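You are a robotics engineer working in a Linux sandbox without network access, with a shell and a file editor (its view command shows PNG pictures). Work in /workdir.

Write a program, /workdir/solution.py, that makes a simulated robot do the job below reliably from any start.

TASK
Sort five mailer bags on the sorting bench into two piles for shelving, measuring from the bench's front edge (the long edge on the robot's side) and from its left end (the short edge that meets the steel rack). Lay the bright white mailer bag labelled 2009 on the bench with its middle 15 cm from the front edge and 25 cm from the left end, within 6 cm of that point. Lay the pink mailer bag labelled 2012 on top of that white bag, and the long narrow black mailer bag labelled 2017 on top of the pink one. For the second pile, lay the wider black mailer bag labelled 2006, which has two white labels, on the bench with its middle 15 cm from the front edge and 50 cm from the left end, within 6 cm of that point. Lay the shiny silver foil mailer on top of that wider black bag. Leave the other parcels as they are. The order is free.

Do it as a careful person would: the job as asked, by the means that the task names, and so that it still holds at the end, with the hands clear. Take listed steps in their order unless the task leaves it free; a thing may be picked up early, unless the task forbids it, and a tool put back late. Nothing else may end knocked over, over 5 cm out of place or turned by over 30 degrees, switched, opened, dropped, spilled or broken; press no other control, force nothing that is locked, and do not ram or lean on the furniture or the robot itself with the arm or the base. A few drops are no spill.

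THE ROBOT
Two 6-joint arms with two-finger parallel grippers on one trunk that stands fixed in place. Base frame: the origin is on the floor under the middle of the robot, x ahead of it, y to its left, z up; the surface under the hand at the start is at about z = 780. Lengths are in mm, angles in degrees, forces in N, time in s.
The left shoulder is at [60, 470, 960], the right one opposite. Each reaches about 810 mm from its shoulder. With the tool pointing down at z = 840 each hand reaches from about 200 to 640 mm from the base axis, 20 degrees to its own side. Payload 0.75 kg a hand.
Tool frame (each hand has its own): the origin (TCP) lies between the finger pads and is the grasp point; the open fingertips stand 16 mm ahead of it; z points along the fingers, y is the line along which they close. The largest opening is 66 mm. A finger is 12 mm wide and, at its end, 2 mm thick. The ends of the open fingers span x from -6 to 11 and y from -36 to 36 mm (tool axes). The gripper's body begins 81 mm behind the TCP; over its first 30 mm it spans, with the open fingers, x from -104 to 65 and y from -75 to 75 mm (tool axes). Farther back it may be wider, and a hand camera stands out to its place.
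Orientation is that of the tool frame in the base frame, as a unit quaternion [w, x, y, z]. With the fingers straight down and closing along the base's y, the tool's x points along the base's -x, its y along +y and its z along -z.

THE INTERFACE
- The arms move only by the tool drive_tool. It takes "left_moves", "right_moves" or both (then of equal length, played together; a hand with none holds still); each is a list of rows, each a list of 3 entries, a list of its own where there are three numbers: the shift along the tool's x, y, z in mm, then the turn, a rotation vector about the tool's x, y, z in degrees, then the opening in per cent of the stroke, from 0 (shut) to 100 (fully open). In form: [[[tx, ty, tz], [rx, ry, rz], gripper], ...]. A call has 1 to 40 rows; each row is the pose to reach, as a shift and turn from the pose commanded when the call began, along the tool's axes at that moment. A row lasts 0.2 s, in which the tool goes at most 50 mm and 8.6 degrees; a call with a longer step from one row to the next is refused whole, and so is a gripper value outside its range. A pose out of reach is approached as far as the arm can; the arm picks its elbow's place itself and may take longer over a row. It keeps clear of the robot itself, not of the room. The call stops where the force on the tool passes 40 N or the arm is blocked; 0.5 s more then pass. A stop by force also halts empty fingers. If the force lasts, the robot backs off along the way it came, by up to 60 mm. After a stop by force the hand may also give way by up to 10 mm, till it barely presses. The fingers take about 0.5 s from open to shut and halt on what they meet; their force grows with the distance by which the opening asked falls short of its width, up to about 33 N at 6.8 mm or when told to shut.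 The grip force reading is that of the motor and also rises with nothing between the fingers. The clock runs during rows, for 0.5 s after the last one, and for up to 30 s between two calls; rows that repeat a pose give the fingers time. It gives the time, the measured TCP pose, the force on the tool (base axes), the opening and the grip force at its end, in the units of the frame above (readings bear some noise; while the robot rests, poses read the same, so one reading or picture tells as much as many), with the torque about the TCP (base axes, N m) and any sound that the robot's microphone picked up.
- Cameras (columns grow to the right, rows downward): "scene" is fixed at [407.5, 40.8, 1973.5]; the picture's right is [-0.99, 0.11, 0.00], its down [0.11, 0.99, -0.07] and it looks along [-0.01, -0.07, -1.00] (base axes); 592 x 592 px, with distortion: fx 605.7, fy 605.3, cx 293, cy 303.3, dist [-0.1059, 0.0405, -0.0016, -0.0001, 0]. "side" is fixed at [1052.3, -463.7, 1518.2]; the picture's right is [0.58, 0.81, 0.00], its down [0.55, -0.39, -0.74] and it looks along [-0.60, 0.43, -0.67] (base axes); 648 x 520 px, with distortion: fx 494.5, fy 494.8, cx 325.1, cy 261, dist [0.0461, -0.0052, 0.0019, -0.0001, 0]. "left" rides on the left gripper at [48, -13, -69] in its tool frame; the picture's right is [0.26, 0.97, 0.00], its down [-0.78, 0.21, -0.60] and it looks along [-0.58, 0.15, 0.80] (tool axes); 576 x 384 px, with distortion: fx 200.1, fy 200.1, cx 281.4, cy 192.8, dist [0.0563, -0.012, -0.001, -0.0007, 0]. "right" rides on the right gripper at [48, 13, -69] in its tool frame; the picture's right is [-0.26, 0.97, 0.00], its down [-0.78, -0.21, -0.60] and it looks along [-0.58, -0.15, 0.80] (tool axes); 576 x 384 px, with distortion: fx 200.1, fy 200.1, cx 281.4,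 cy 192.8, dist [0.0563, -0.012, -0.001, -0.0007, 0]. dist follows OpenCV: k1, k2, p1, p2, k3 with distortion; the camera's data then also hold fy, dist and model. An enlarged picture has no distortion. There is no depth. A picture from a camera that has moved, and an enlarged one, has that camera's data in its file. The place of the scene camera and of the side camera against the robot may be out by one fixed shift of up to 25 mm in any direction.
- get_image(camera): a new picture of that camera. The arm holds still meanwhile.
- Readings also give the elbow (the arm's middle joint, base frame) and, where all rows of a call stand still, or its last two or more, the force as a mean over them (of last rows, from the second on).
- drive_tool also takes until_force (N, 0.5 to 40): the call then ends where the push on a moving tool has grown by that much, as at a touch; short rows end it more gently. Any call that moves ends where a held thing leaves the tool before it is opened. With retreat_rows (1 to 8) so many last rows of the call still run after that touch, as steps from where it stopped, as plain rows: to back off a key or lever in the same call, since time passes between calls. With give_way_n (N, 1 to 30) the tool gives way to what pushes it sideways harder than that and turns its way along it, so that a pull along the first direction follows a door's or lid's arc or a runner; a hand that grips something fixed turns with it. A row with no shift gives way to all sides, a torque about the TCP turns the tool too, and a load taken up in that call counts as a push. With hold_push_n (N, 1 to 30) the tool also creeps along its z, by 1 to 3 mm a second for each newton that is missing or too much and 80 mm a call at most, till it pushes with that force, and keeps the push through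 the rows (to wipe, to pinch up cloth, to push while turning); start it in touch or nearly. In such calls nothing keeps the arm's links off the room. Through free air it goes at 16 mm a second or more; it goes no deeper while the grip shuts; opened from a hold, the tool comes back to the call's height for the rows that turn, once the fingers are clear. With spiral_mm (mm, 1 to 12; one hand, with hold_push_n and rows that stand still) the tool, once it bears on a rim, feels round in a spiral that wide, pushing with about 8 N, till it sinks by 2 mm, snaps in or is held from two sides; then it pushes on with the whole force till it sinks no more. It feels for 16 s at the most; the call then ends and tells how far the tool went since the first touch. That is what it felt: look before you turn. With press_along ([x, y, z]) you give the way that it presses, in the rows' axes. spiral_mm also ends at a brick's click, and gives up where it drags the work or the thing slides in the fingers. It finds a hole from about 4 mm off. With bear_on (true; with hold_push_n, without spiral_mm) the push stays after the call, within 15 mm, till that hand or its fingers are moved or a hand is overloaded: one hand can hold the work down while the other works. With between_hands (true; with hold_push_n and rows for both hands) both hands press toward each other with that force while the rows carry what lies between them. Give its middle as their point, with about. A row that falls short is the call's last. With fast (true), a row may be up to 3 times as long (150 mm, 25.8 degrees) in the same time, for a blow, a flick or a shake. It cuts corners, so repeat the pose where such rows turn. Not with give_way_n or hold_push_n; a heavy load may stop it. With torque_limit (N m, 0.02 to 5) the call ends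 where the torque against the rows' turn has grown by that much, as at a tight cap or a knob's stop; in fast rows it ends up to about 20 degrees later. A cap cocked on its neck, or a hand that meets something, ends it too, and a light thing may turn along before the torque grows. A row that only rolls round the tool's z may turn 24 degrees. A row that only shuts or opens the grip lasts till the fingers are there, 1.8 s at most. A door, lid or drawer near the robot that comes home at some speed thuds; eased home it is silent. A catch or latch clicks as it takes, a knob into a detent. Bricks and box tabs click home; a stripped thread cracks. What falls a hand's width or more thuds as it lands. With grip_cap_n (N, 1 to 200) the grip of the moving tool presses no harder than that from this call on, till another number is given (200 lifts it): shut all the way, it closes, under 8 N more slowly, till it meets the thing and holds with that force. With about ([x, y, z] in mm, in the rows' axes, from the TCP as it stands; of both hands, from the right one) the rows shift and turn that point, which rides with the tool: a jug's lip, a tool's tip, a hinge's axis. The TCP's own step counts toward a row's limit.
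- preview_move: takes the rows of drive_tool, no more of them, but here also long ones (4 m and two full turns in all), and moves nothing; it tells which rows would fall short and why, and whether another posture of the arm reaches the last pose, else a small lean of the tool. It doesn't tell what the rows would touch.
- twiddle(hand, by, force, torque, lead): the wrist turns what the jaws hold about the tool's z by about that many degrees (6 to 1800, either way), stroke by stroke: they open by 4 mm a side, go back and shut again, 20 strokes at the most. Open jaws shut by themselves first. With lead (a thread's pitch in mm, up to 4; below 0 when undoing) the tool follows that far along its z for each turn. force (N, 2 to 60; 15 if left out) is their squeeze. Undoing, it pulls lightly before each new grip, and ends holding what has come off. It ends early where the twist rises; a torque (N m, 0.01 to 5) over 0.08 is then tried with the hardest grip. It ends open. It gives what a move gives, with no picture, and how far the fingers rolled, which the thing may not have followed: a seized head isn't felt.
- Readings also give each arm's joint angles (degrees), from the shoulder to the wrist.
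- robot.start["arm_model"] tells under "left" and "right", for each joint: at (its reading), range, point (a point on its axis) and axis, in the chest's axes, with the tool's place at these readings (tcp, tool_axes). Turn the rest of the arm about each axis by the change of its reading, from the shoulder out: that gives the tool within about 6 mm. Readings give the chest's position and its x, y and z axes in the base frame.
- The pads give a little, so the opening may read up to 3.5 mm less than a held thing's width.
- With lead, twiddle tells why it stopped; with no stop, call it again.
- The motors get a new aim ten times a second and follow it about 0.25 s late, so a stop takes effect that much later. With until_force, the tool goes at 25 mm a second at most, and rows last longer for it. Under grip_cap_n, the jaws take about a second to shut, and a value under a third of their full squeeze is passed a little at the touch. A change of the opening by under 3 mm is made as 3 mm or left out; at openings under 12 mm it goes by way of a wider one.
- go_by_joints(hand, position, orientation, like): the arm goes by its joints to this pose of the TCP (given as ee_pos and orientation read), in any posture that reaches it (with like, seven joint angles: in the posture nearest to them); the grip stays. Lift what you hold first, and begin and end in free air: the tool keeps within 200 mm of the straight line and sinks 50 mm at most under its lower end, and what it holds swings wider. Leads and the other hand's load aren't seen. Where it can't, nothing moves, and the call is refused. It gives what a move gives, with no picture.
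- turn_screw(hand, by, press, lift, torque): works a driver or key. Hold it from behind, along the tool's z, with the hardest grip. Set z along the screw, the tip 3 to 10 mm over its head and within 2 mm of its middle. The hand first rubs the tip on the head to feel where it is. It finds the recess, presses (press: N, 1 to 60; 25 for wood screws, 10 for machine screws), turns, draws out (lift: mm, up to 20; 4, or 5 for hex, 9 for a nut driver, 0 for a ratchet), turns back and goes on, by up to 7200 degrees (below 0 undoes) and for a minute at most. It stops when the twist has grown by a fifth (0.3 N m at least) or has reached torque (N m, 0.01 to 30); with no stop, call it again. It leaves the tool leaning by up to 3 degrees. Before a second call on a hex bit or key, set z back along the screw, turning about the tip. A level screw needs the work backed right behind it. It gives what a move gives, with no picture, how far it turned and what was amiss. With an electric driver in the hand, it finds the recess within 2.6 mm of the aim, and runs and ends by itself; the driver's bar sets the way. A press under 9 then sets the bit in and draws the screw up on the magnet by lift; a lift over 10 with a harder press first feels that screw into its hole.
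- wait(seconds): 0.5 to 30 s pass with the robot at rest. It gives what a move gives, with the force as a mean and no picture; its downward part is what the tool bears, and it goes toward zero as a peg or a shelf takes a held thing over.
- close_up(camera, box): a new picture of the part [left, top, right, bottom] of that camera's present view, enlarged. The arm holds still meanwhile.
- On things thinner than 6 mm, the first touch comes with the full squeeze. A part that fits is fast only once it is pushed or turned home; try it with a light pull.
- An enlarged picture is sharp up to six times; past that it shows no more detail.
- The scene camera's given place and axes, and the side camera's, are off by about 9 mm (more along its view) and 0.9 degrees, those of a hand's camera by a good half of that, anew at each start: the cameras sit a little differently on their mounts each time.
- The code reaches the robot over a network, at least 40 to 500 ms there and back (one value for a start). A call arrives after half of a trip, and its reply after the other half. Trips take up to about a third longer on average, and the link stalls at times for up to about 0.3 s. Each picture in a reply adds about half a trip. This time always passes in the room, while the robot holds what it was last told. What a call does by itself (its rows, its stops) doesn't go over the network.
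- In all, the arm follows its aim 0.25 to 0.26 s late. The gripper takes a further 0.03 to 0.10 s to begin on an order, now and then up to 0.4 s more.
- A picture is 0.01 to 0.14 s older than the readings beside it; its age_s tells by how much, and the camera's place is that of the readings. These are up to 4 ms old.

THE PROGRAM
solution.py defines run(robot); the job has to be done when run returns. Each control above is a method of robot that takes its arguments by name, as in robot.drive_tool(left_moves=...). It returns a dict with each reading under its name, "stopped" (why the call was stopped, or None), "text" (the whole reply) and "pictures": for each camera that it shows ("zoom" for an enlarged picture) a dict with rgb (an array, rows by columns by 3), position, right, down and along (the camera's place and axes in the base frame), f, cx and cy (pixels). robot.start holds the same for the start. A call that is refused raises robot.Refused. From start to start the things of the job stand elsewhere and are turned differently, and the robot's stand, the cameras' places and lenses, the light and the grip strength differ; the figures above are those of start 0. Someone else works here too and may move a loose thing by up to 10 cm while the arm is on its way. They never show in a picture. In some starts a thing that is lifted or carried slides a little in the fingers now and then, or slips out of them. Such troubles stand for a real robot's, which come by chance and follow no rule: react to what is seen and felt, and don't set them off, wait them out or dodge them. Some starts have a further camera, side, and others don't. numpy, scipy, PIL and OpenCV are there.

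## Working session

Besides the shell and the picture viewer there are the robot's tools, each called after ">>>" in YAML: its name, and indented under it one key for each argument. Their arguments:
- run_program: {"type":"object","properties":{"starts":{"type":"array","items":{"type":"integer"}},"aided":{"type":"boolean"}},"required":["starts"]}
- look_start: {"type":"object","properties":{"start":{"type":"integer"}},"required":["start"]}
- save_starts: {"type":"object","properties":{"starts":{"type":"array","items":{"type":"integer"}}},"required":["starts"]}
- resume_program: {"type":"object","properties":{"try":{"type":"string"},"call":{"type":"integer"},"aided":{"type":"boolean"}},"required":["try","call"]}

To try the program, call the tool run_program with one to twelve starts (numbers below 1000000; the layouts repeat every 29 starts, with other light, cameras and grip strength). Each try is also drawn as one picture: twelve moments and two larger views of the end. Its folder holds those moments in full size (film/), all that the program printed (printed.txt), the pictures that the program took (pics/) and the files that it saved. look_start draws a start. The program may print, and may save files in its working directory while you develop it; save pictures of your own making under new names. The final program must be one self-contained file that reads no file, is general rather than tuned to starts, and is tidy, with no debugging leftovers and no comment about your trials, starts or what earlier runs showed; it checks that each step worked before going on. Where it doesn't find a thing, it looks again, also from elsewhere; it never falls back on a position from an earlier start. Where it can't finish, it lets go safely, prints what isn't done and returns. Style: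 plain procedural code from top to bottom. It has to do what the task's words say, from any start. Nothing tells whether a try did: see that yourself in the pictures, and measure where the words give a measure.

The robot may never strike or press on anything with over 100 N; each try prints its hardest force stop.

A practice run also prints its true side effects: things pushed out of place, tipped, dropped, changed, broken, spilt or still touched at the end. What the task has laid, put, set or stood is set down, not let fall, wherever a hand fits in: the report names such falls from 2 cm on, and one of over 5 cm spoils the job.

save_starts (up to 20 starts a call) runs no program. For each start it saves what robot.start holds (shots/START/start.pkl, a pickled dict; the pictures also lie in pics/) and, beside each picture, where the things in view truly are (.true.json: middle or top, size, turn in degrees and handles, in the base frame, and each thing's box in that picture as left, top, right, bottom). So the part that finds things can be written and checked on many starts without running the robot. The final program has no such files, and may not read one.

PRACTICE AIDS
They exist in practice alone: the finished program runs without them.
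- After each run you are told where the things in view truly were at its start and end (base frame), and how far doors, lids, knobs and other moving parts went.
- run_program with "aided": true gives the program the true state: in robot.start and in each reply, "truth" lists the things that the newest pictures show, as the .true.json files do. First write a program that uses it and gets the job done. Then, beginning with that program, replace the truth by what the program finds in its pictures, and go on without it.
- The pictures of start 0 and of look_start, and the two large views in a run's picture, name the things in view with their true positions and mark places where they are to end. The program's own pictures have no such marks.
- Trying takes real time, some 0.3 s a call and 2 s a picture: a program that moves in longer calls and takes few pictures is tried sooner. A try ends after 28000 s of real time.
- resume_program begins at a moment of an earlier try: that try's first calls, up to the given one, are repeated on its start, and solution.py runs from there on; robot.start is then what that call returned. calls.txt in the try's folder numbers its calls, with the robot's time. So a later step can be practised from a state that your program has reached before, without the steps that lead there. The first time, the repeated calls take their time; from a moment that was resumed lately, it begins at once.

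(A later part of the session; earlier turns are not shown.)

>>> run_program:
  starts: [19,24,8,6,132,147,7,14,17,18,20,21]
  aided: true

```text
start 19: the program ran to its end; ended at 442 s after 149 calls; force stops 0; side effects: none; picture: runs/017_start19/film.png
truly, at the start (base frame, mm): mailer bag middle [618.0, 323.0, 807.0], turned -86.0 degrees; sorting bench front top [365.0, -450.0, 780.0], turned -90.0 degrees; mailer bag middle [630.0, 105.0, 800.0], turned -13.0 degrees; mailer bag middle [650.0, -108.0, 805.0], turned 176.0 degrees; mailer bag middle [379.0, -301.0, 803.0], turned 0.0 degrees; foil mailer middle [601.0, -290.0, 799.0], turned 0.0 degrees; parcel box middle [740.0, 680.0, 1179.0], turned -92.0 degrees
truly, at the end (base frame, mm): mailer bag middle [375.0, 144.0, 796.0]; sorting bench front top [365.0, -450.0, 780.0], turned -90.0 degrees; mailer bag middle [357.0, 96.0, 822.0]; mailer bag middle [356.0, 112.0, 858.0]; mailer bag middle [371.0, -104.0, 794.0]; foil mailer middle [372.0, -102.0, 831.0]; parcel box middle [610.0, -615.0, 810.0], turned -94.0 degrees; parcel box middle [600.0, -475.0, 815.0], turned -84.0 degrees
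truly, parts that move: flat kitchen scale tare button slides from 0 (shut) to 2 (open) mm: -0 at the start, -0 to -0 on the way, -0 at the end
Both piles are laid.
whL piL piL loR loL wiR foR foR foR foR wiR wiR foR | real 1782 wh 12/z16 pi 51/z42 lo 16/z78 wi 15/z14 fo 2/z51

start 24: the program ran to its end; ended at 216 s after 77 calls; force stops 0; side effects: foil mailer was let fall 3 cm into its place; picture: runs/017_start24/film.png
truly, at the start (base frame, mm): mailer bag middle [576.0, 367.0, 807.0], turned 81.0 degrees; sorting bench front top [315.0, -400.0, 780.0], turned -90.0 degrees; mailer bag middle [568.0, 118.0, 800.0], turned -90.0 degrees; mailer bag middle [592.0, -67.0, 805.0], turned 174.0 degrees; mailer bag middle [331.0, -198.0, 803.0], turned -7.0 degrees; foil mailer middle [585.0, -222.0, 799.0], turned -175.0 degrees; parcel box middle [550.0, -425.0, 815.0], turned -84.0 degrees
truly, at the end (base frame, mm): mailer bag middle [336.0, 205.0, 797.0]; sorting bench front top [315.0, -400.0, 780.0], turned -90.0 degrees; mailer bag middle [342.0, 196.0, 833.0]; mailer bag middle [345.0, 193.0, 867.0]; mailer bag middle [341.0, -62.0, 796.0]; foil mailer middle [331.0, -76.0, 830.0]; parcel box middle [560.0, -565.0, 810.0], turned -94.0 degrees; parcel box middle [550.0, -425.0, 815.0], turned -84.0 degrees
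truly, parts that move: flat kitchen scale tare button slides from 0 (shut) to 2 (open) mm: -0 at the start, -0 to -0 on the way, -0 at the end
Both piles are laid.
whL piL loR loL wiR foR | real 812 wh 5/z17 pi 11/z53 lo 4/z87 wi 13/z16 fo 17/z50

start 8: the program ran to its end; ended at 270 s after 94 calls; force stops 0; side effects: none; picture: runs/017_start8/film.png
truly, at the start (base frame, mm): mailer bag middle [592.0, 309.0, 807.0], turned 99.0 degrees; sorting bench front top [365.0, -450.0, 780.0], turned -90.0 degrees; mailer bag middle [631.0, 58.0, 800.0], turned -87.0 degrees; mailer bag middle [643.0, -129.0, 805.0], turned -164.0 degrees; mailer bag middle [391.0, -300.0, 803.0], turned -178.0 degrees; foil mailer middle [601.0, -290.0, 799.0], turned 0.0 degrees; parcel box middle [600.0, -475.0, 815.0], turned -84.0 degrees; parcel box middle [740.0, 680.0, 1179.0], turned -92.0 degrees
truly, at the end (base frame, mm): mailer bag middle [383.0, 169.0, 796.0]; sorting bench front top [365.0, -450.0, 780.0], turned -90.0 degrees; mailer bag middle [379.0, 200.0, 826.0]; mailer bag middle [391.0, 195.0, 858.0]; mailer bag middle [375.0, -127.0, 795.0]; foil mailer middle [402.0, -106.0, 825.0]; parcel box middle [610.0, -615.0, 810.0], turned -94.0 degrees; parcel box middle [600.0, -475.0, 815.0], turned -84.0 degrees
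truly, parts that move: flat kitchen scale tare button slides from 0 (shut) to 2 (open) mm: -0 at the start, -0 to -0 on the way, -0 at the end
Both piles are laid.
whL? whL piL loR loL wiR foR foR | real 1027 wh 19/z16 pi 31/z46 lo 13/z78 wi 29/z15 fo 34/z45

start 6: the program ran to its end; ended at 242 s after 94 calls; force stops 0; side effects: mailer was dropped, not set down; mailer was dropped, not set down; picture: runs/017_start6/film.png
truly, at the start (base frame, mm): mailer bag middle [598.0, 289.0, 807.0], turned 103.0 degrees; sorting bench front top [365.0, -450.0, 780.0], turned -90.0 degrees; mailer bag middle [631.0, 55.0, 800.0], turned 1.0 degrees; mailer bag middle [677.0, -136.0, 805.0], turned -180.0 degrees; mailer bag middle [379.0, -301.0, 803.0], turned 0.0 degrees; foil mailer middle [623.0, -304.0, 799.0], turned 178.0 degrees; parcel box middle [740.0, 680.0, 1179.0], turned -92.0 degrees
truly, at the end (base frame, mm): mailer bag middle [386.0, 144.0, 796.0]; sorting bench front top [365.0, -450.0, 780.0], turned -90.0 degrees; mailer bag middle [395.0, 118.0, 827.0]; mailer bag middle [404.0, 107.0, 857.0]; mailer bag middle [402.0, -99.0, 796.0]; foil mailer middle [425.0, -99.0, 830.0]; parcel box middle [610.0, -615.0, 810.0], turned -94.0 degrees; parcel box middle [600.0, -475.0, 815.0], turned -84.0 degrees
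truly, parts that move: flat kitchen scale tare button slides from 0 (shut) to 2 (open) mm: -0 at the start, -0 to -0 on the way, -0 at the end
Both piles are laid.
whL whL piL loR loL wiR foR foR | real 989 wh 6/z16 pi 28/z47 lo 14/z77 wi 17/z16 fo 23/z50

start 132: the program ran to its end; ended at 244 s after 96 calls; force stops 0; side effects: none; picture: runs/017_start132/film.png
truly, at the start (base frame, mm): mailer bag middle [572.0, 278.0, 807.0], turned -90.0 degrees; sorting bench front top [315.0, -450.0, 780.0], turned -90.0 degrees; mailer bag middle [568.0, 68.0, 800.0], turned -90.0 degrees; mailer bag middle [583.0, -126.0, 805.0], turned -172.0 degrees; mailer bag middle [329.0, -301.0, 803.0], turned 0.0 degrees; foil mailer middle [562.0, -282.0, 799.0], turned 1.0 degrees; parcel box middle [690.0, 680.0, 1179.0], turned -92.0 degrees
truly, at the end (base frame, mm): mailer bag middle [331.0, 161.0, 795.0]; sorting bench front top [315.0, -450.0, 780.0], turned -90.0 degrees; mailer bag middle [335.0, 185.0, 830.0]; mailer bag middle [342.0, 180.0, 861.0]; mailer bag middle [332.0, -96.0, 795.0]; foil mailer middle [299.0, -94.0, 828.0]; parcel box middle [560.0, -615.0, 810.0], turned -94.0 degrees; parcel box middle [550.0, -475.0, 815.0], turned -84.0 degrees
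truly, parts that move: flat kitchen scale tare button slides from 0 (shut) to 2 (open) mm: -0 at the start, -0 to -0 on the way, -0 at the end
Both piles are laid.
whL piL? piL loR loL wiR foR foR | real 1003 wh 12/z15 pi 24/z50 lo 9/z81 wi 5/z15 fo 33/z48

start 147: the program ran to its end; ended at 223 s after 78 calls; force stops 0; side effects: none; picture: runs/017_start147/film.png
truly, at the start (base frame, mm): mailer bag middle [580.0, 355.0, 807.0], turned 93.0 degrees; sorting bench front top [315.0, -400.0, 780.0], turned -90.0 degrees; mailer bag middle [568.0, 118.0, 800.0], turned -90.0 degrees; mailer bag middle [553.0, -57.0, 805.0], turned -175.0 degrees; mailer bag middle [329.0, -251.0, 803.0], turned 0.0 degrees; foil mailer middle [585.0, -238.0, 799.0], turned -174.0 degrees; parcel box middle [550.0, -425.0, 815.0], turned -84.0 degrees
truly, at the end (base frame, mm): mailer bag middle [332.0, 198.0, 796.0]; sorting bench front top [315.0, -400.0, 780.0], turned -90.0 degrees; mailer bag middle [316.0, 202.0, 833.0]; mailer bag middle [311.0, 206.0, 865.0]; mailer bag middle [329.0, -23.0, 796.0]; foil mailer middle [328.0, -30.0, 832.0]; parcel box middle [560.0, -565.0, 810.0], turned -94.0 degrees; parcel box middle [550.0, -425.0, 815.0], turned -84.0 degrees
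Both piles are laid.
whL piL loR loL wiR foR | real 893 wh 4/z16 pi 16/z53 lo 6/z85 wi 28/z16 fo 7/z52

start 7: the program ran to its end; ended at 193 s after 77 calls; force stops 0; side effects: none; picture: runs/017_start7/film.png
truly, at the start (base frame, mm): mailer bag middle [562.0, 342.0, 807.0], turned 97.0 degrees; sorting bench front top [315.0, -400.0, 780.0], turned -90.0 degrees; mailer bag middle [580.0, 125.0, 800.0], turned 5.0 degrees; mailer bag middle [566.0, -74.0, 805.0], turned 0.0 degrees; mailer bag middle [329.0, -251.0, 803.0], turned 0.0 degrees; foil mailer middle [542.0, -243.0, 799.0], turned -5.0 degrees; parcel box middle [690.0, 730.0, 1179.0], turned -92.0 degrees; parcel box middle [550.0, -425.0, 815.0], turned -84.0 degrees
truly, at the end (base frame, mm): mailer bag middle [341.0, 183.0, 796.0]; sorting bench front top [315.0, -400.0, 780.0], turned -90.0 degrees; mailer bag middle [308.0, 173.0, 829.0]; mailer bag middle [320.0, 163.0, 863.0]; mailer bag middle [328.0, -53.0, 796.0]; foil mailer middle [342.0, -36.0, 832.0]; parcel box middle [560.0, -565.0, 810.0], turned -94.0 degrees; parcel box middle [550.0, -425.0, 815.0], turned -84.0 degrees
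truly, parts that move: flat kitchen scale tare button slides from 0 (shut) to 2 (open) mm: -0 at the start, -0 to -0 on the way, -0 at the end
Both piles are laid.
whL piL loR loL wiR foR | real 752 wh 18/z16 pi 34/z49 lo 16/z83 wi 8/z16 fo 22/z52

start 14: the program ran to its end; ended at 227 s after 86 calls; force stops 0; side effects: none; picture: runs/017_start14/film.png
truly, at the start (base frame, mm): mailer bag middle [553.0, 329.0, 807.0], turned -81.0 degrees; sorting bench front top [315.0, -400.0, 780.0], turned -90.0 degrees; mailer bag middle [577.0, 117.0, 800.0], turned 83.0 degrees; mailer bag middle [552.0, -59.0, 805.0], turned 6.0 degrees; mailer bag middle [329.0, -251.0, 803.0], turned 0.0 degrees; foil mailer middle [551.0, -240.0, 799.0], turned 0.0 degrees; parcel box middle [550.0, -425.0, 815.0], turned -84.0 degrees
truly, at the end (base frame, mm): mailer bag middle [333.0, 202.0, 796.0]; sorting bench front top [315.0, -400.0, 780.0], turned -90.0 degrees; mailer bag middle [346.0, 186.0, 829.0]; mailer bag middle [347.0, 185.0, 863.0]; mailer bag middle [336.0, -61.0, 795.0]; foil mailer middle [332.0, -80.0, 829.0]; parcel box middle [560.0, -565.0, 810.0], turned -94.0 degrees; parcel box middle [550.0, -425.0, 815.0], turned -84.0 degrees
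Both piles are laid.
whL piL loR loL wiR wiR foR | real 866 wh 3/z16 pi 21/z49 lo 1/z83 wi 11/z15 fo 19/z49

start 17: the program ran to its end; ended at 194 s after 76 calls; force stops 0; side effects: none; picture: runs/017_start17/film.png
truly, at the start (base frame, mm): mailer bag middle [622.0, 301.0, 807.0], turned -91.0 degrees; sorting bench front top [365.0, -450.0, 780.0], turned -90.0 degrees; mailer bag middle [618.0, 68.0, 800.0], turned -90.0 degrees; mailer bag middle [640.0, -113.0, 805.0], turned -177.0 degrees; mailer bag middle [379.0, -301.0, 803.0], turned 0.0 degrees; foil mailer middle [601.0, -290.0, 799.0], turned 0.0 degrees; parcel box middle [740.0, 680.0, 1179.0], turned -92.0 degrees
truly, at the end (base frame, mm): mailer bag middle [391.0, 149.0, 797.0]; sorting bench front top [365.0, -450.0, 780.0], turned -90.0 degrees; mailer bag middle [400.0, 155.0, 834.0]; mailer bag middle [413.0, 144.0, 862.0]; mailer bag middle [381.0, -112.0, 795.0]; foil mailer middle [381.0, -96.0, 830.0]; parcel box middle [610.0, -615.0, 810.0], turned -94.0 degrees; parcel box middle [600.0, -475.0, 815.0], turned -84.0 degrees
truly, parts that move: flat kitchen scale tare button slides from 0 (shut) to 2 (open) mm: -0 at the start, -0 to -0 on the way, -0 at the end
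Both piles are laid.
whL piL loR loL wiR foR | real 778 wh 6/z17 pi 11/z54 lo 17/z82 wi 13/z15 fo 16/z50

start 18: the program ran to its end; ended at 225 s after 83 calls; force stops 1, the hardest at 40 N; side effects: mailer was dropped, not set down; mailer bag was let fall 12 cm into its place; picture: runs/017_start18/film.png
truly, at the start (base frame, mm): mailer bag middle [563.0, 319.0, 807.0], turned -94.0 degrees; sorting bench front top [315.0, -400.0, 780.0], turned -90.0 degrees; mailer bag middle [568.0, 118.0, 800.0], turned -90.0 degrees; mailer bag middle [566.0, -74.0, 805.0], turned 0.0 degrees; mailer bag middle [329.0, -251.0, 803.0], turned 0.0 degrees; foil mailer middle [588.0, -208.0, 799.0], turned -2.0 degrees; parcel box middle [550.0, -425.0, 815.0], turned -84.0 degrees
truly, at the end (base frame, mm): mailer bag middle [342.0, 197.0, 796.0]; sorting bench front top [315.0, -400.0, 780.0], turned -90.0 degrees; mailer bag middle [337.0, 204.0, 834.0]; mailer bag middle [340.0, 222.0, 868.0]; mailer bag middle [329.0, -48.0, 796.0]; foil mailer middle [344.0, -46.0, 831.0]; parcel box middle [560.0, -565.0, 810.0], turned -94.0 degrees; parcel box middle [550.0, -425.0, 815.0], turned -84.0 degrees
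truly, parts that move: flat kitchen scale tare button slides from 0 (shut) to 2 (open) mm: -0 at the start, -0 to -0 on the way, -0 at the end
Both piles are laid.
whL piL F loR? loL wiR wiR foR | real 854 wh 8/z16 pi 9/z54 lo 18/z88 wi 6/z16 fo 15/z51

start 20: the program ran to its end; ended at 294 s after 99 calls; force stops 0; side effects: none; picture: runs/017_start20/film.png
truly, at the start (base frame, mm): mailer bag middle [641.0, 321.0, 807.0], turned -88.0 degrees; sorting bench front top [365.0, -450.0, 780.0], turned -90.0 degrees; mailer bag middle [603.0, 109.0, 800.0], turned -2.0 degrees; mailer bag middle [631.0, -99.0, 805.0], turned -179.0 degrees; mailer bag middle [363.0, -274.0, 803.0], turned 178.0 degrees; foil mailer middle [630.0, -274.0, 799.0], turned 1.0 degrees; parcel box middle [740.0, 680.0, 1179.0], turned -92.0 degrees
truly, at the end (base frame, mm): mailer bag middle [383.0, 150.0, 795.0]; sorting bench front top [365.0, -450.0, 780.0], turned -90.0 degrees; mailer bag middle [379.0, 168.0, 830.0]; mailer bag middle [383.0, 147.0, 863.0]; mailer bag middle [380.0, -120.0, 795.0]; foil mailer middle [356.0, -107.0, 828.0]; parcel box middle [610.0, -615.0, 810.0], turned -94.0 degrees; parcel box middle [600.0, -475.0, 815.0], turned -84.0 degrees
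Both piles are laid.
whL piL piL loR loL ! loL wiR foR | real 1226 wh 2/z15 pi 18/z50 lo 21/z83 wi 21/z15 fo 27/z48

start 21: the program ran to its end; ended at 209 s after 86 calls; force stops 0; side effects: mailer bag was let fall 4 cm into its place; foil mailer was let fall 4 cm into its place; picture: runs/017_start21/film.png
truly, at the start (base frame, mm): mailer bag middle [617.0, 304.0, 807.0], turned -84.0 degrees; sorting bench front top [365.0, -450.0, 780.0], turned -90.0 degrees; mailer bag middle [618.0, 68.0, 800.0], turned -90.0 degrees; mailer bag middle [615.0, -139.0, 805.0], turned -177.0 degrees; mailer bag middle [363.0, -258.0, 803.0], turned -95.0 degrees; foil mailer middle [628.0, -294.0, 799.0], turned -170.0 degrees
truly, at the end (base frame, mm): mailer bag middle [406.0, 144.0, 796.0]; sorting bench front top [365.0, -450.0, 780.0], turned -90.0 degrees; mailer bag middle [417.0, 146.0, 831.0]; mailer bag middle [420.0, 140.0, 862.0]; mailer bag middle [389.0, -88.0, 796.0]; foil mailer middle [407.0, -63.0, 828.0]; parcel box middle [610.0, -615.0, 810.0], turned -94.0 degrees; parcel box middle [600.0, -475.0, 815.0], turned -84.0 degrees
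truly, parts that move: flat kitchen scale tare button slides from 0 (shut) to 2 (open) mm: -0 at the start, -0 to -0 on the way, -0 at the end
Both piles are laid.
whL piL loR loL wiR wiR foR | real 870 wh 22/z16 pi 11/z51 lo 7/z82 wi 13/z16 fo 31/z48
```

```bash
cd /workdir && python3 dev/mv.py 'runs/017_*' '' 14 | cut -c1-170
```

```text
runs/017_start132
  whiteL lv0>0 ln 0 rel  -1 sp  10 press z 29 F 16  off 12,-10   mv  4 | dt7.5 op 5.5 z 26 F 13 bag -14,3,-7 | end -11,9 z16
  pink L lv0>42 ln24 rel -32 sp  -4 no pinch | end 247,-7 z14
  pink L lv0>42 ln12 rel -34 sp   8 press z 24 F 12  off 4,-10    mv  4 | dt7.2 op 3.2 z 65 F  8 bag -7,8,-7 | end -3,29 z55
  long R lv0>0 ln12 rel   2 sp   0 press z 25 F 12  off -3,-12   mv  2 | dt5.9 op 5.9 z 24 F 10 bag 5,8,-3 | end 2,35 z16
  long L lv0>75 ln 0 rel  -6 sp -12 press z 20 F 16  off -2,-13   mv  0 | dt6.6 op 1.1 z 99 F  9 bag 3,9,-18 | end -1,8 z81
  wide R lv0>0 ln 0 rel  -1 sp   8 press z 27 F 16  off -1,-4    mv  2 | dt5.8 op 7.0 z 27 F 15 bag -4,6,-9 | end -2,10 z16
  foil R lv0>34 ln 0 rel   1 sp  92 press z 24 F 13  off -3,-12   mv  2 | dt8.6 op 2.7 z 59 F 10 bag -8,12,-8 | end -64,-4 z39
  foil R lv34>34 ln 0 rel  -1 sp  12 press z 34 F 13  off 21,-4    mv  1 | dt5.9 op 8.2 z 58 F  7 bag -15,-1,-0 | end -31,6 z48
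runs/017_start14
  whiteL lv0>0 ln 0 rel   2 sp  -2 press z 30 F 16  off 9,-11    mv  3 | dt7.6 op 6.5 z 26 F 13 bag -12,2,-6 | end -12,13 z17
  pink L lv0>42 ln15 rel -21 sp  -4 press z 25 F 12  off -0,-5    mv  4 | dt7.4 op 5.8 z 66 F  8 bag -1,-2,-9 | end 3,-12 z55
  long R lv0>0 ln21 rel  13 sp   0 press z 26 F 14  off 4,-1     mv  6 | dt6.2 op 1.1 z 31 F 16 bag -10,-4,-10 | end 9,-10 z18
  long L lv0>75 ln 9 rel -18 sp -16 press z 21 F 13  off 1,1      mv  4 | dt7.5 op 4.0 z100 F 10 bag 1,-5,-15 | end -2,1 z83
  wide R lv0>0 ln 0 rel  -4 sp   8 press z 28 F 16  off 4,-1     mv  2 | dt6.1 op 3.2 z 30 F 14 bag -2,-0,-11 | end -53,-95 z15
  wide R lv0>0 ln 0 rel  -3 sp  24 press z 25 F 13  off 5,-0     mv  1 | dt5.9 op 6.1 z 29 F 15 bag -4,-2,-12 | end -2,-4 z15
  foil R lv0>34 ln 0 rel  -4 sp 104 press z 25 F 12  off 4,-6     mv  2 | dt9.2 op 2.2 z 59 F 10 bag 4,-11,-9 | end -16,-13 z49
runs/017_start147
  whiteL lv0>0 ln 0 rel  -3 sp   8 press z 30 F 15  off 6,29     mv  2 | dt7.3 op 1.6 z 28 F 16 bag 2,-7,-8 | end 6,-33 z17
  pink L lv0>42 ln 9 rel -26 sp -16 press z 24 F 12  off 6,23     mv  4 | dt10.9 op 5.2 z 64 F  8 bag -5,-10,-8 | end -12,-19 z54
  long R lv0>0 ln24 rel  14 sp   0 press z 27 F 15  off 6,10     mv  3 | dt8.3 op 1.2 z 33 F 14 bag -5,-15,-12 | end -9,-12 z16
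  long L lv0>75 ln 3 rel  -2 sp  -4 press z 21 F 14  off -3,11    mv  4 | dt7.6 op 8.4 z 98 F  7 bag 3,-1,-8 | end -3,-13 z85
  wide R lv0>0 ln 0 rel  -7 sp   6 press z 28 F 16  off 5,2      mv  2 | dt7.2 op 1.8 z 29 F 15 bag -3,-5,-9 | end -5,-5 z16
  foil R lv0>34 ln 3 rel   2 sp  92 press z 19 F 13  off 12,5     mv  8 | dt9.2 op 1.0 z 60 F 12 bag 3,-10,-8 | end -2,-17 z52
runs/017_start17
  whiteL lv0>0 ln 6 rel  14 sp  10 press z 30 F 15  off 10,-5    mv  4 | dt7.8 op 7.6 z 27 F 15 bag -10,0,-6 | end -6,1 z18
  pink L lv0>42 ln33 rel -39 sp   0 press z 25 F 12  off 7,4      mv  3 | dt7.3 op 6.5 z 63 F  9 bag -12,-1,-8 | end -3,12 z57
  long R lv0>0 ln33 rel   5 sp   0 press z 24 F 12  off 5,-0     mv  1 | dt6.5 op 7.6 z 26 F 12 bag -11,6,-8 | end -18,-31 z16
  long L lv0>75 ln 9 rel  -6 sp  24 press z 20 F 12  off 1,6      mv  3 | dt6.5 op 9.7 z 97 F  7 bag 3,3,-11 | end 12,-12 z82
  wide R lv0>0 ln 0 rel  -4 sp   8 press z 28 F 15  off 8,4      mv  2 | dt6.2 op 3.0 z 26 F 14 bag -7,-4,-6 | end -12,-1 z16
  foil R lv0>34 ln 0 rel  -0 sp 100 press z 22 F 12  off 3,-2     mv  3 | dt8.9 op 1.7 z 60 F 10 bag -1,5,-6 | end -12,7 z50
runs/017_start18
  whiteL lv0>0 ln 0 rel  -2 sp  14 press z 30 F 15  off 5,4      mv  2 | dt7.8 op 8.1 z 27 F 17 bag 1,0,-9 | end 4,-8 z16
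  pink L lv0>42 ln12 rel -18 sp -20 press z 26 F 12  off 3,4      mv  4 | dt7.3 op 4.1 z 66 F 11 bag -0,3,-10 | end -3,0 z59
  long R lv0>0 ln21 rel  16 sp   0 no pinch | end 116,15 z16
  long L lv0>75 ln21 rel -35 sp -16 press z 28 F 13  off 2,8      mv  6 | dt7.4 op 4.6 z101 F 11 bag -2,-0,-12 | end -0,17 z88
  wide R lv0>0 ln 0 rel  -3 sp   8 press z 28 F 15  off -0,2     mv  1 | dt6.6 op 6.4 z 28 F 14 bag -3,-2,-9 | end -42,5 z16
  wide R lv0>0 ln 0 rel   1 sp   0 press z 24 F 13  off 3,3      mv  1 | dt5.9 op 7.0 z 28 F 14 bag -2,-1,-8 | end -8,-1 z16
  foil R lv0>34 ln 3 rel   2 sp  96 press z 22 F 12  off -4,-3    mv  6 | dt8.5 op 4.9 z 59 F  9 bag -4,3,-8 | end 14,-3 z51
runs/017_start19
  whiteL lv0>0 ln 0 rel   1 sp   6 press z 26 F 15  off -12,-36  mv  1 | dt8.7 op 1.3 z 30 F 17 bag -0,20,-12 | end -7,4 z16
  pink L lv0>42 ln27 rel  57 sp -80 press z 24 F 12  off -2,-5    mv  1 | dt9.1 op 1.5 z 64 F  9 bag 6,-2,-7 | end -73,114 z29
  pink L lv7>42 ln 0 rel   3 sp 108 press z 30 F 11  off 1,-22    mv  1 | dt10.0 op 4.6 z 64 F  8 bag -28,-14,-10 | end -17,-36 z50
  long R lv0>0 ln33 rel  13 sp   2 press z 28 F 15  off -6,-8    mv  4 | dt7.8 op 4.6 z 23 F 15 bag 12,1,-4 | end 6,8 z17
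  long L lv0>75 ln12 rel -24 sp   8 press z 22 F 12  off -5,-7    mv  1 | dt7.2 op 1.3 z 99 F 10 bag 3,1,-20 | end -1,7 z78
  wide R lv0>0 ln 0 rel  -5 sp   8 press z 27 F 14  off 2,-6     mv  2 | dt6.6 op 1.5 z 30 F 16 bag -1,4,-9 | end -5,4 z15
  foil R lv0>34 ln 0 rel  -0 sp  92 press z 24 F 14  off -2,-8    mv  3 | dt9.5 op 4.0 z 56 F  8 bag 5,-3,-5 | end 67,-5 z37
  foil R lv32>34 ln 0 rel   1 sp -20 press z 25 F 12  off -2,0     mv  3 | dt7.1 op 5.5 z 52 F  5 bag 3,2,1 | end 12,4 z33
  foil R lv34>34 ln 0 rel  -4 sp   0 press z 24 F 14  off 4,-1     mv  2 | dt6.9 op 6.7 z 54 F  4 bag 9,3,-0 | end -1,3 z29
  foil R lv34>0 ln 9 rel -19 sp   0 press z 24 F 18  off 6,1      mv  2 | dt7.3 op 2.1 z 31 F 16 bag -2,2,-10 | end -11,7 z16
  wide R lv0>0 ln 0 rel  -0 sp   0 press z 22 F 14  off 7,-8     mv  1 | dt6.4 op 0.2 z 29 F 15 bag -13,8,-12 | end -38,-1 z14
  wide R lv0>0 ln 0 rel   2 sp  -8 press z 21 F 15  off 5,-6     mv  1 | dt6.2 op 8.4 z 25 F 12 bag -8,4,-8 | end -20,11 z15
  foil R lv0>34 ln 0 rel  -1 sp  12 press z 18 F 13  off 2,-12    mv  3 | dt7.3 op 7.0 z 55 F  7 bag 1,10,-4 | end 0,10 z51
runs/017_start20
  whiteL lv0>0 ln 0 rel   5 sp  10 press z 26 F 14  off -28,-34  mv  1 | dt9.5 op 0.0 z 29 F 16 bag 29,33,-12 | end 8,12 z16
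  pink L lv0>42 ln21 rel  23 sp  68 press z 27 F 13  off -10,-9   mv  1 | dt9.2 op 2.0 z 68 F 12 bag 4,16,-14 | end -29,40 z56
  pink L lv42>42 ln 0 rel  -5 sp  12 press z 48 F 12  off -7,-15   mv  1 | dt7.0 op 3.1 z 65 F  7 bag 1,8,-13 | end 3,19 z50
  long R lv0>0 ln24 rel  21 sp   0 press z 26 F 13  off -15,-11  mv  2 | dt7.6 op 4.0 z 29 F 14 bag 22,-0,-8 | end 18,20 z17
  long L lv0>75 ln 3 rel   2 sp -16 press z 18 F 13  off -12,-10  mv  0 | dt7.2 op 0.0 z164 F  1 STOP 13/19 slip bag -76,-16,-143 | end -84,-84 z21
  long L lv1>75 ln 0 rel  -3 sp   4 press z 17 F 11  off -14,-5   mv  1 | dt7.1 op 6.4 z 99 F 10 bag 11,12,-14 | end 6,0 z83
  wide R lv0>0 ln 0 rel   1 sp   8 press z 27 F 16  off -9,-8    mv  0 | dt7.0 op 6.4 z 27 F 16 bag 6,5,-9 | end -1,-8 z15
  foil R lv0>34 ln 3 rel  -0 sp  72 press z 20 F 12  off -15,-15  mv  3 | dt9.4 op 1.8 z 59 F  9 bag -2,14,-9 | end -13,20 z48
runs/017_start21
  whiteL lv0>0 ln 3 rel   7 sp   2 press z 30 F 15  off 9,7      mv  4 | dt6.8 op 4.0 z 29 F 15 bag -6,-11,-9 | end 13,-16 z17
  pink L lv0>42 ln30 rel -49 sp -16 press z 21 F 12  off 1,10     mv  3 | dt7.2 op 2.7 z 64 F  7 bag 3,-10,-9 | end 4,-2 z55
  long R lv0>0 ln21 rel  14 sp  -6 press z 27 F 15  off 6,-4     mv  4 | dt6.6 op 3.6 z 27 F 14 bag -10,2,-8 | end -13,-5 z17
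  long L lv0>75 ln 3 rel  -4 sp  -8 press z 20 F 12  off 4,1      mv  2 | dt6.7 op 1.3 z101 F 10 bag -3,-10,-18 | end -4,-3 z82
  wide R lv0>0 ln 0 rel   4 sp  10 press z 28 F 17  off 14,-1    mv  2 | dt5.8 op 3.6 z 28 F 15 bag -11,-2,-10 | end 5,30 z15
  wide R lv0>0 ln 0 rel  -1 sp -10 press z 25 F 13  off 10,1     mv  1 | dt5.4 op 0.6 z 27 F 17 bag -7,1,-7 | end -6,6 z16
  foil R lv0>34 ln 9 rel   1 sp   0 press z 24 F 12  off 8,-1     mv  4 | dt7.4 op 1.5 z 60 F 10 bag -9,1,-10 | end 8,22 z48
runs/017_start24
  whiteL lv0>0 ln 0 rel  15 sp  18 press z 28 F 16  off -0,-28   mv  1 | dt8.3 op 4.6 z 29 F 13 bag -3,18,-10 | end -3,22 z17
  pink L lv0>42 ln12 rel -19 sp -28 press z 23 F 12  off -5,-6    mv  4 | dt7.6 op 7.0 z 63 F 10 bag 5,7,-6 | end 5,5 z58
  long R lv0>0 ln24 rel  19 sp   0 press z 24 F 14  off -6,-10   mv  3 | dt6.6 op 2.7 z 28 F 14 bag 6,5,-9 | end 6,17 z17
  long L lv0>75 ln 0 rel  -3 sp  -8 press z 16 F 11  off -9,-8    mv  2 | dt7.1 op 4.6 z100 F  9 bag 5,1,-10 | end 6,9 z87
  wide R lv0>0 ln 0 rel  -4 sp  12 press z 28 F 15  off 3,-6     mv  2 | dt6.5 op 1.9 z 29 F 16 bag -2,7,-9 | end -1,5 z16
  foil R lv0>34 ln 0 rel   3 sp  76 press z 22 F 12  off -2,-8    mv  3 | dt8.9 op 6.5 z 56 F  9 bag -5,2,-6 | end -11,-6 z50
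runs/017_start6
  whiteL lv0>0 ln 0 rel  -3 sp  -6 press z 30 F 16  off 7,15     mv  2 | dt6.5 op 4.8 z 30 F 18 bag -15,-13,-8 | end -26,131 z17
  whiteL lv0>0 ln 0 rel  -7 sp   2 press z 25 F 14  off 4,11     mv  1 | dt5.6 op 3.7 z 28 F 13 bag -2,-10,-8 | end 1,-23 z17
  pink L lv0>42 ln33 rel  19 sp  92 press z 21 F 12  off -5,21    mv  3 | dt8.5 op 6.7 z 62 F  8 bag 8,-7,-8 | end -3,-21 z53
  long R lv0>0 ln33 rel  27 sp   0 press z 28 F 16  off -11,4    mv  2 | dt6.7 op 1.4 z 32 F 18 bag 20,-10,-12 | end 1,-23 z17
  long L lv0>75 ln 9 rel -17 sp  -4 press z 21 F 11  off -3,12    mv  1 | dt6.7 op 2.3 z100 F 10 bag 5,-13,-14 | end 7,-34 z76
  wide R lv0>0 ln 0 rel  -7 sp   4 press z 28 F 15  off 5,10     mv  2 | dt6.6 op 1.2 z 31 F 18 bag -1,-12,-11 | end 8,-8 z16
  foil R lv0>34 ln 6 rel   3 sp  92 press z 22 F 13  off 1,9      mv  4 | dt8.8 op 4.6 z 58 F  9 bag 5,-7,-6 | end -25,-239 z15
  foil R lv0>34 ln 0 rel   1 sp  12 press z 22 F 12  off 4,8      mv  1 | dt7.2 op 1.6 z 58 F 10 bag 4,-9,-5 | end 23,-11 z50
runs/017_start7
  whiteL lv0>0 ln 0 rel  -0 sp   2 press z 29 F 15  off 11,22    mv  4 | dt7.4 op 5.3 z 29 F 18 bag -10,-17,-8 | end -7,-35 z17
  pink L lv0>42 ln12 rel   8 sp  76 press z 26 F 12  off 18,-33   mv 53 | dt8.0 op 3.6 z 66 F 10 bag -44,-18,-13 | end -41,-25 z51
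  long R lv0>0 ln27 rel  17 sp   0 press z 24 F 12  off 8,23     mv  4 | dt6.4 op 7.6 z 23 F 10 bag -12,-15,-4 | end -9,-29 z17
  long L lv0>75 ln 6 rel   1 sp  16 press z 21 F 12  off 10,26    mv  5 | dt6.7 op10.1 z 97 F  6 bag -2,-14,-9 | end -4,-28 z83
  wide R lv0>0 ln 0 rel  -2 sp   8 press z 26 F 16  off 14,18    mv  3 | dt6.1 op 1.1 z 31 F 13 bag -11,-17,-11 | end -22,-17 z16
  foil R lv0>34 ln 0 rel   2 sp  88 press z 19 F 10  off 12,20    mv  1 | dt8.6 op 7.0 z 56 F  7 bag 1,-12,-3 | end 3,-2 z52
runs/017_start8
  whiteL lv0>0 ln 0 rel   6 sp   2 no pinch | end 133,119 z16
  whiteL lv0>0 ln 0 rel  -1 sp   2 press z 31 F 17  off 6,-1     mv  2 | dt6.5 op 7.7 z 28 F 16 bag -3,0,-8 | end -9,22 z17
  pink L lv0>42 ln33 rel -53 sp -32 press z 25 F 12  off -7,8     mv  2 | dt7.9 op 2.2 z 64 F  8 bag 3,-4,-8 | end -4,23 z50
  long R lv0>0 ln27 rel   2 sp -18 press z 27 F 14  off -2,-4    mv  4 | dt7.1 op 1.9 z 29 F 15 bag 5,-4,-7 | end 0,6 z18
  long L lv0>75 ln 3 rel  -2 sp -24 press z 21 F 13  off -5,-1    mv  1 | dt7.4 op 1.3 z 98 F 10 bag 6,-10,-16 | end 5,13 z78
  wide R lv0>0 ln 0 rel   1 sp   4 press z 27 F 16  off 1,-0     mv  1 | dt6.5 op 5.1 z 27 F 13 bag -2,-3,-8 | end 9,-6 z16
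  foil R lv0>34 ln 0 rel  -0 sp -68 press z 25 F 12  off -1,-6    mv  3 | dt8.6 op 1.6 z 58 F 10 bag 10,-3,-8 | end 22,19 z47
  foil R lv34>34 ln 0 rel   2 sp  16 press z 41 F 13  off 0,-1     mv  1 | dt6.7 op 8.6 z 55 F  5 bag 2,-0,-2 | end 3,3 z45
```

```bash
cd /workdir && python3 dev/an.py 'runs/017_*' r | grep -v cam | cut -c1-400; echo; python3 dev/an.py 'runs/016_*' r | grep -v cam | cut -c1-400
```

```text
    release: wh -1,3,-1>-4,13,-2 pi 4,16,-1>0,24,-2 lo -4,25,-3>-9,19,-4 lo -3,1,1>-3,1,0 wi 4,3,-1>-5,-4,-2 fo -4,-1,-2>-62,-24,-11 fo -19,-2,-6>-19,-2,-8 
    release: wh -1,14,-1>-7,18,-2 pi 1,4,-2>-3,-5,-1 lo -1,4,-1>-12,-10,26 lo 0,1,-1>-3,7,-1 wi 0,0,-1>-2,-5,36 wi 2,0,-1>-6,-10,-1 fo -13,-2,0>-26,-8,0 
    release: wh 0,-5,-1>-8,-19,-3 pi -7,-11,-1>-12,-5,-2 lo -2,3,-3>-11,-8,-4 lo -6,-14,-3>-6,-11,-5 wi 6,-1,-3>-7,-12,-3 fo 1,0,0>-11,-12,1 
    release: wh -2,1,0>-2,14,-2 pi 7,13,0>4,19,2 lo 4,-14,0>-13,-46,0 lo 5,-8,-1>7,-11,-3 wi -3,2,-2>-12,-2,-3 fo -3,2,-4>-16,-5,-2 
    release: wh -2,-1,0>-7,-2,-1 pi -3,0,-1>-8,1,2 lo -1,-2,-2>1,18,0 wi 7,3,-1>1,-5,36 wi 3,1,-2>-11,-9,-2 fo -6,-2,0>12,-12,1 
    release: wh -1,17,-1>-6,25,-2 pi -7,1,-6>-13,18,48 pi 1,-6,-2>4,-17,-3 lo -1,10,-1>-14,1,-1 lo -2,11,0>-3,7,-1 wi 4,0,-4>-11,-9,-5 fo -1,-1,-3>3,-4,47 fo 7,0,-22>6,0,-21 fo -18,-4,-24>-17,-5,-24 fo -16,3,-1>-20,0,-3 wi -16,-2,-1>-31,-17,-3 wi -16,1,-1>-18,-1,-2 fo -7,-4,0>-6,-5,0 
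    release: wh -4,12,0>-8,17,-1 pi -2,4,-1>-37,31,4 pi 0,15,3>-2,16,-1 lo -3,15,-3>-10,11,-4 lo -4,-11,0>-4,-11,-1 wi 8,1,0>-17,-19,-1 fo -18,0,0>-18,-1,-2 
    release: wh -2,1,-2>10,4,0 pi 0,-1,-2>0,4,0 lo 1,6,0>-9,-15,-1 lo 2,9,0>1,7,0 wi -1,-2,-1>-6,-13,32 wi 0,-2,-3>-5,-4,-3 fo 2,2,-1>-6,-5,38 
    release: wh -6,20,0>-12,26,-1 pi 0,0,1>-3,2,1 lo 0,9,-1>-8,6,-2 lo 7,19,0>2,11,-2 wi -2,1,-2>-4,-11,-3 fo 0,0,-2>5,-7,41 
    release: wh 3,-10,-2>-1,-3,41 wh 2,-11,-2>-5,-7,-2 pi -6,9,-1>-11,1,-1 lo -1,1,-1>-17,-16,-2 lo 3,-21,-9>3,-19,-10 wi 5,-1,-2>2,-4,-3 fo -1,-1,-1>-10,-8,41 fo 1,-3,-4>10,-5,-2 
    release: wh -2,-15,-1>-7,-11,-3 pi -2,-2,-2>-3,-1,-1 lo 3,-14,0>-3,-22,-1 lo -1,-14,-3>-2,-12,-4 wi -5,0,-2>-21,-9,-3 fo 25,-5,-5>11,-2,0 
    release: wh 0,1,-2>-15,28,-2 pi 3,2,-4>-5,21,-5 lo 1,17,-2>-13,3,-3 lo -1,23,-3>0,24,-4 wi 0,1,-2>3,-10,-2 fo -4,-1,0>4,12,-2 fo -2,0,-6>-3,-1,-8 

    release: wh -1,-3,-1>-6,-2,-2 pi 1,1,0>-6,-12,1 lo 3,5,0>-4,-4,0 wi 1,0,1>0,-4,-2 fo -1,1,-1>-11,2,1 
    release: wh -1,11,-1>-2,12,-2 pi 1,1,1>-10,6,4 lo -2,-1,-2>-11,-9,-3 lo -1,-8,-3>-3,-8,-4 wi -5,-2,-2>-10,-10,-3 fo 0,1,0>-2,5,3 
    release: wh 0,0,-1>-6,4,-2 pi -2,-9,3>-9,0,2 lo -1,0,0>-5,1,0 lo 0,2,-3>-2,1,-4 wi -2,1,-1>-8,-4,-3 fo -3,-1,0>-7,-8,1 
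    release: wh 2,3,0>-3,6,-1 pi 1,0,0>-6,6,2 lo 0,4,0>-7,-5,-1 lo 2,8,0>1,9,0 wi 1,1,-1>-1,4,-2 fo -3,0,0>-5,-4,1 
    release: wh 0,3,0>-7,11,-2 pi 0,0,1>-6,7,4 lo -2,1,-3>-12,-5,-4 lo 1,-1,1>3,-11,-2 wi -2,-3,-2>-6,-10,-3 fo -1,-4,-2>-7,-8,-2 
    release: wh 2,-2,-1>-4,-5,-2 pi -3,-6,1>-6,-2,0 lo 1,-2,-1>-8,-15,-2 lo 0,3,2>-2,5,1 wi 1,1,-1>-5,-7,-2 fo -5,-1,0>-8,-6,1 
    release: wh -1,3,0>-8,9,-2 pi -1,-1,-4>2,13,49 pi -1,-2,-5>-5,-5,-6 lo 0,3,-1>-13,0,-2 lo 0,0,0>0,0,0 pi 4,-11,-5>3,-10,-5 lo -3,-12,-8>-6,-21,-11 wi -4,-2,-1>-8,-5,-3 fo -7,-4,-2>-13,-9,51 
    release: wh 2,0,-1>-5,12,-3 pi -1,-4,-2>-7,1,-2 lo -3,3,-1>-11,-4,-2 lo -6,-7,-11>-4,-17,-18 lo 0,0,0>0,0,0 lo 4,-9,-12>-1,-26,-26 wi 0,0,0>-2,-5,-2 fo -8,3,-1>-13,-3,42 fo -7,-1,0>-14,-8,0 
    release: wh 2,-3,0>-16,16,-2 pi 0,3,0>-7,4,1 lo 1,0,0>-9,-9,0 lo 2,11,-3>1,17,-2 wi 10,0,0>4,-5,-2 fo 5,2,-2>4,-10,-1 
    release: wh 0,-2,-1>-3,-2,-3 pi -2,-2,-1>-4,2,-1 lo 2,-2,0>-7,-7,-1 lo 0,7,-11>0,6,-11 lo 5,2,1>1,18,-2 pi -3,3,-2>-5,6,-1 lo -2,10,-2>-5,12,-2 wi 4,-1,-1>-4,-11,-2 fo -10,-2,-2>-13,-7,-2 
```

```bash
cd /workdir && ls runs/017_start6/ runs/017_start6/pics | head -60; python3 dev/lg.py runs/017_start6 20 34 d; sed -n 18,34p runs/017_start6/calls.txt | cut -c1-150
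```

```text
runs/017_start6/:
calls.txt
film
film.png
log.jsonl
pics
printed.txt
solution.py

runs/017_start6/pics:
000_left.json
000_left.png
000_right.json
000_right.png
000_scene.json
000_scene.png
000_side.json
000_side.png
006_scene.json
006_scene.png
007_scene.json
007_scene.png
011_zoom.json
011_zoom.png
013_zoom.json
013_zoom.png
020_zoom.json
020_zoom.png
022_zoom.json
022_zoom.png
026_scene.json
026_scene.png
027_scene.json
027_scene.png
031_scene.json
031_scene.png
039_scene.json
039_scene.png
043_scene.json
043_scene.png
051_scene.json
051_scene.png
055_scene.json
055_scene.png
063_scene.json
063_scene.png
067_scene.json
067_scene.png
075_scene.json
075_scene.png
079_scene.json
079_scene.png
086_scene.json
086_scene.png
090_scene.json
090_scene.png
097_scene.json
097_scene.png
101_scene.json
101_scene.png
     23 t44.4 l rows20 g100 p599,302,874 F-28,8,-2 op66.0 j0,86,20 bag 598,289,807 
     24 t46.0 l rows5 g100 p607,303,810 F9,-3,16 op65.5 j0,74,20 bag 600,288,799 
     26 t52.5 l rows17 g0 p400,151,810 F-0,-0,18 op4.8 j-0,56,41 bag 385,138,801 
     27 t53.9 l rows1 g100 p400,152,804 F3,-2,10 op63.7 j0,55,41 bag 388,128,799 
     28 t55.5 l rows5 g100 p391,158,858 F-2,1,-12 op64.6 j0,67,41 bag 384,135,842 
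     29 t59.2 l rows16 g100 p246,636,1017 F-7,-8,-6 op65.8 j0,82,0 bag 365,290,797 
     32 t66.9 l rows15 g100 p368,303,881 F3,-1,6 op65.8 j0,56,20 bag 365,290,797 
     33 t68.5 l rows5 g100 p370,300,805 F3,-1,14 op65.8 j0,42,20 bag 366,289,798 
18 31.0 s close_up
19 35.3 s drive_tool
20 36.1 s go_by_joints
21 36.2 s get_image
22 36.6 s get_image
23 44.4 s drive_tool
24 46.0 s drive_tool
25 46.1 s get_image
26 52.5 s drive_tool
27 53.9 s drive_tool
28 55.5 s drive_tool
29 59.2 s drive_tool
30 60.0 s go_by_joints
31 60.1 s get_image
32 66.9 s drive_tool
33 68.5 s drive_tool
34 68.6 s get_image
```

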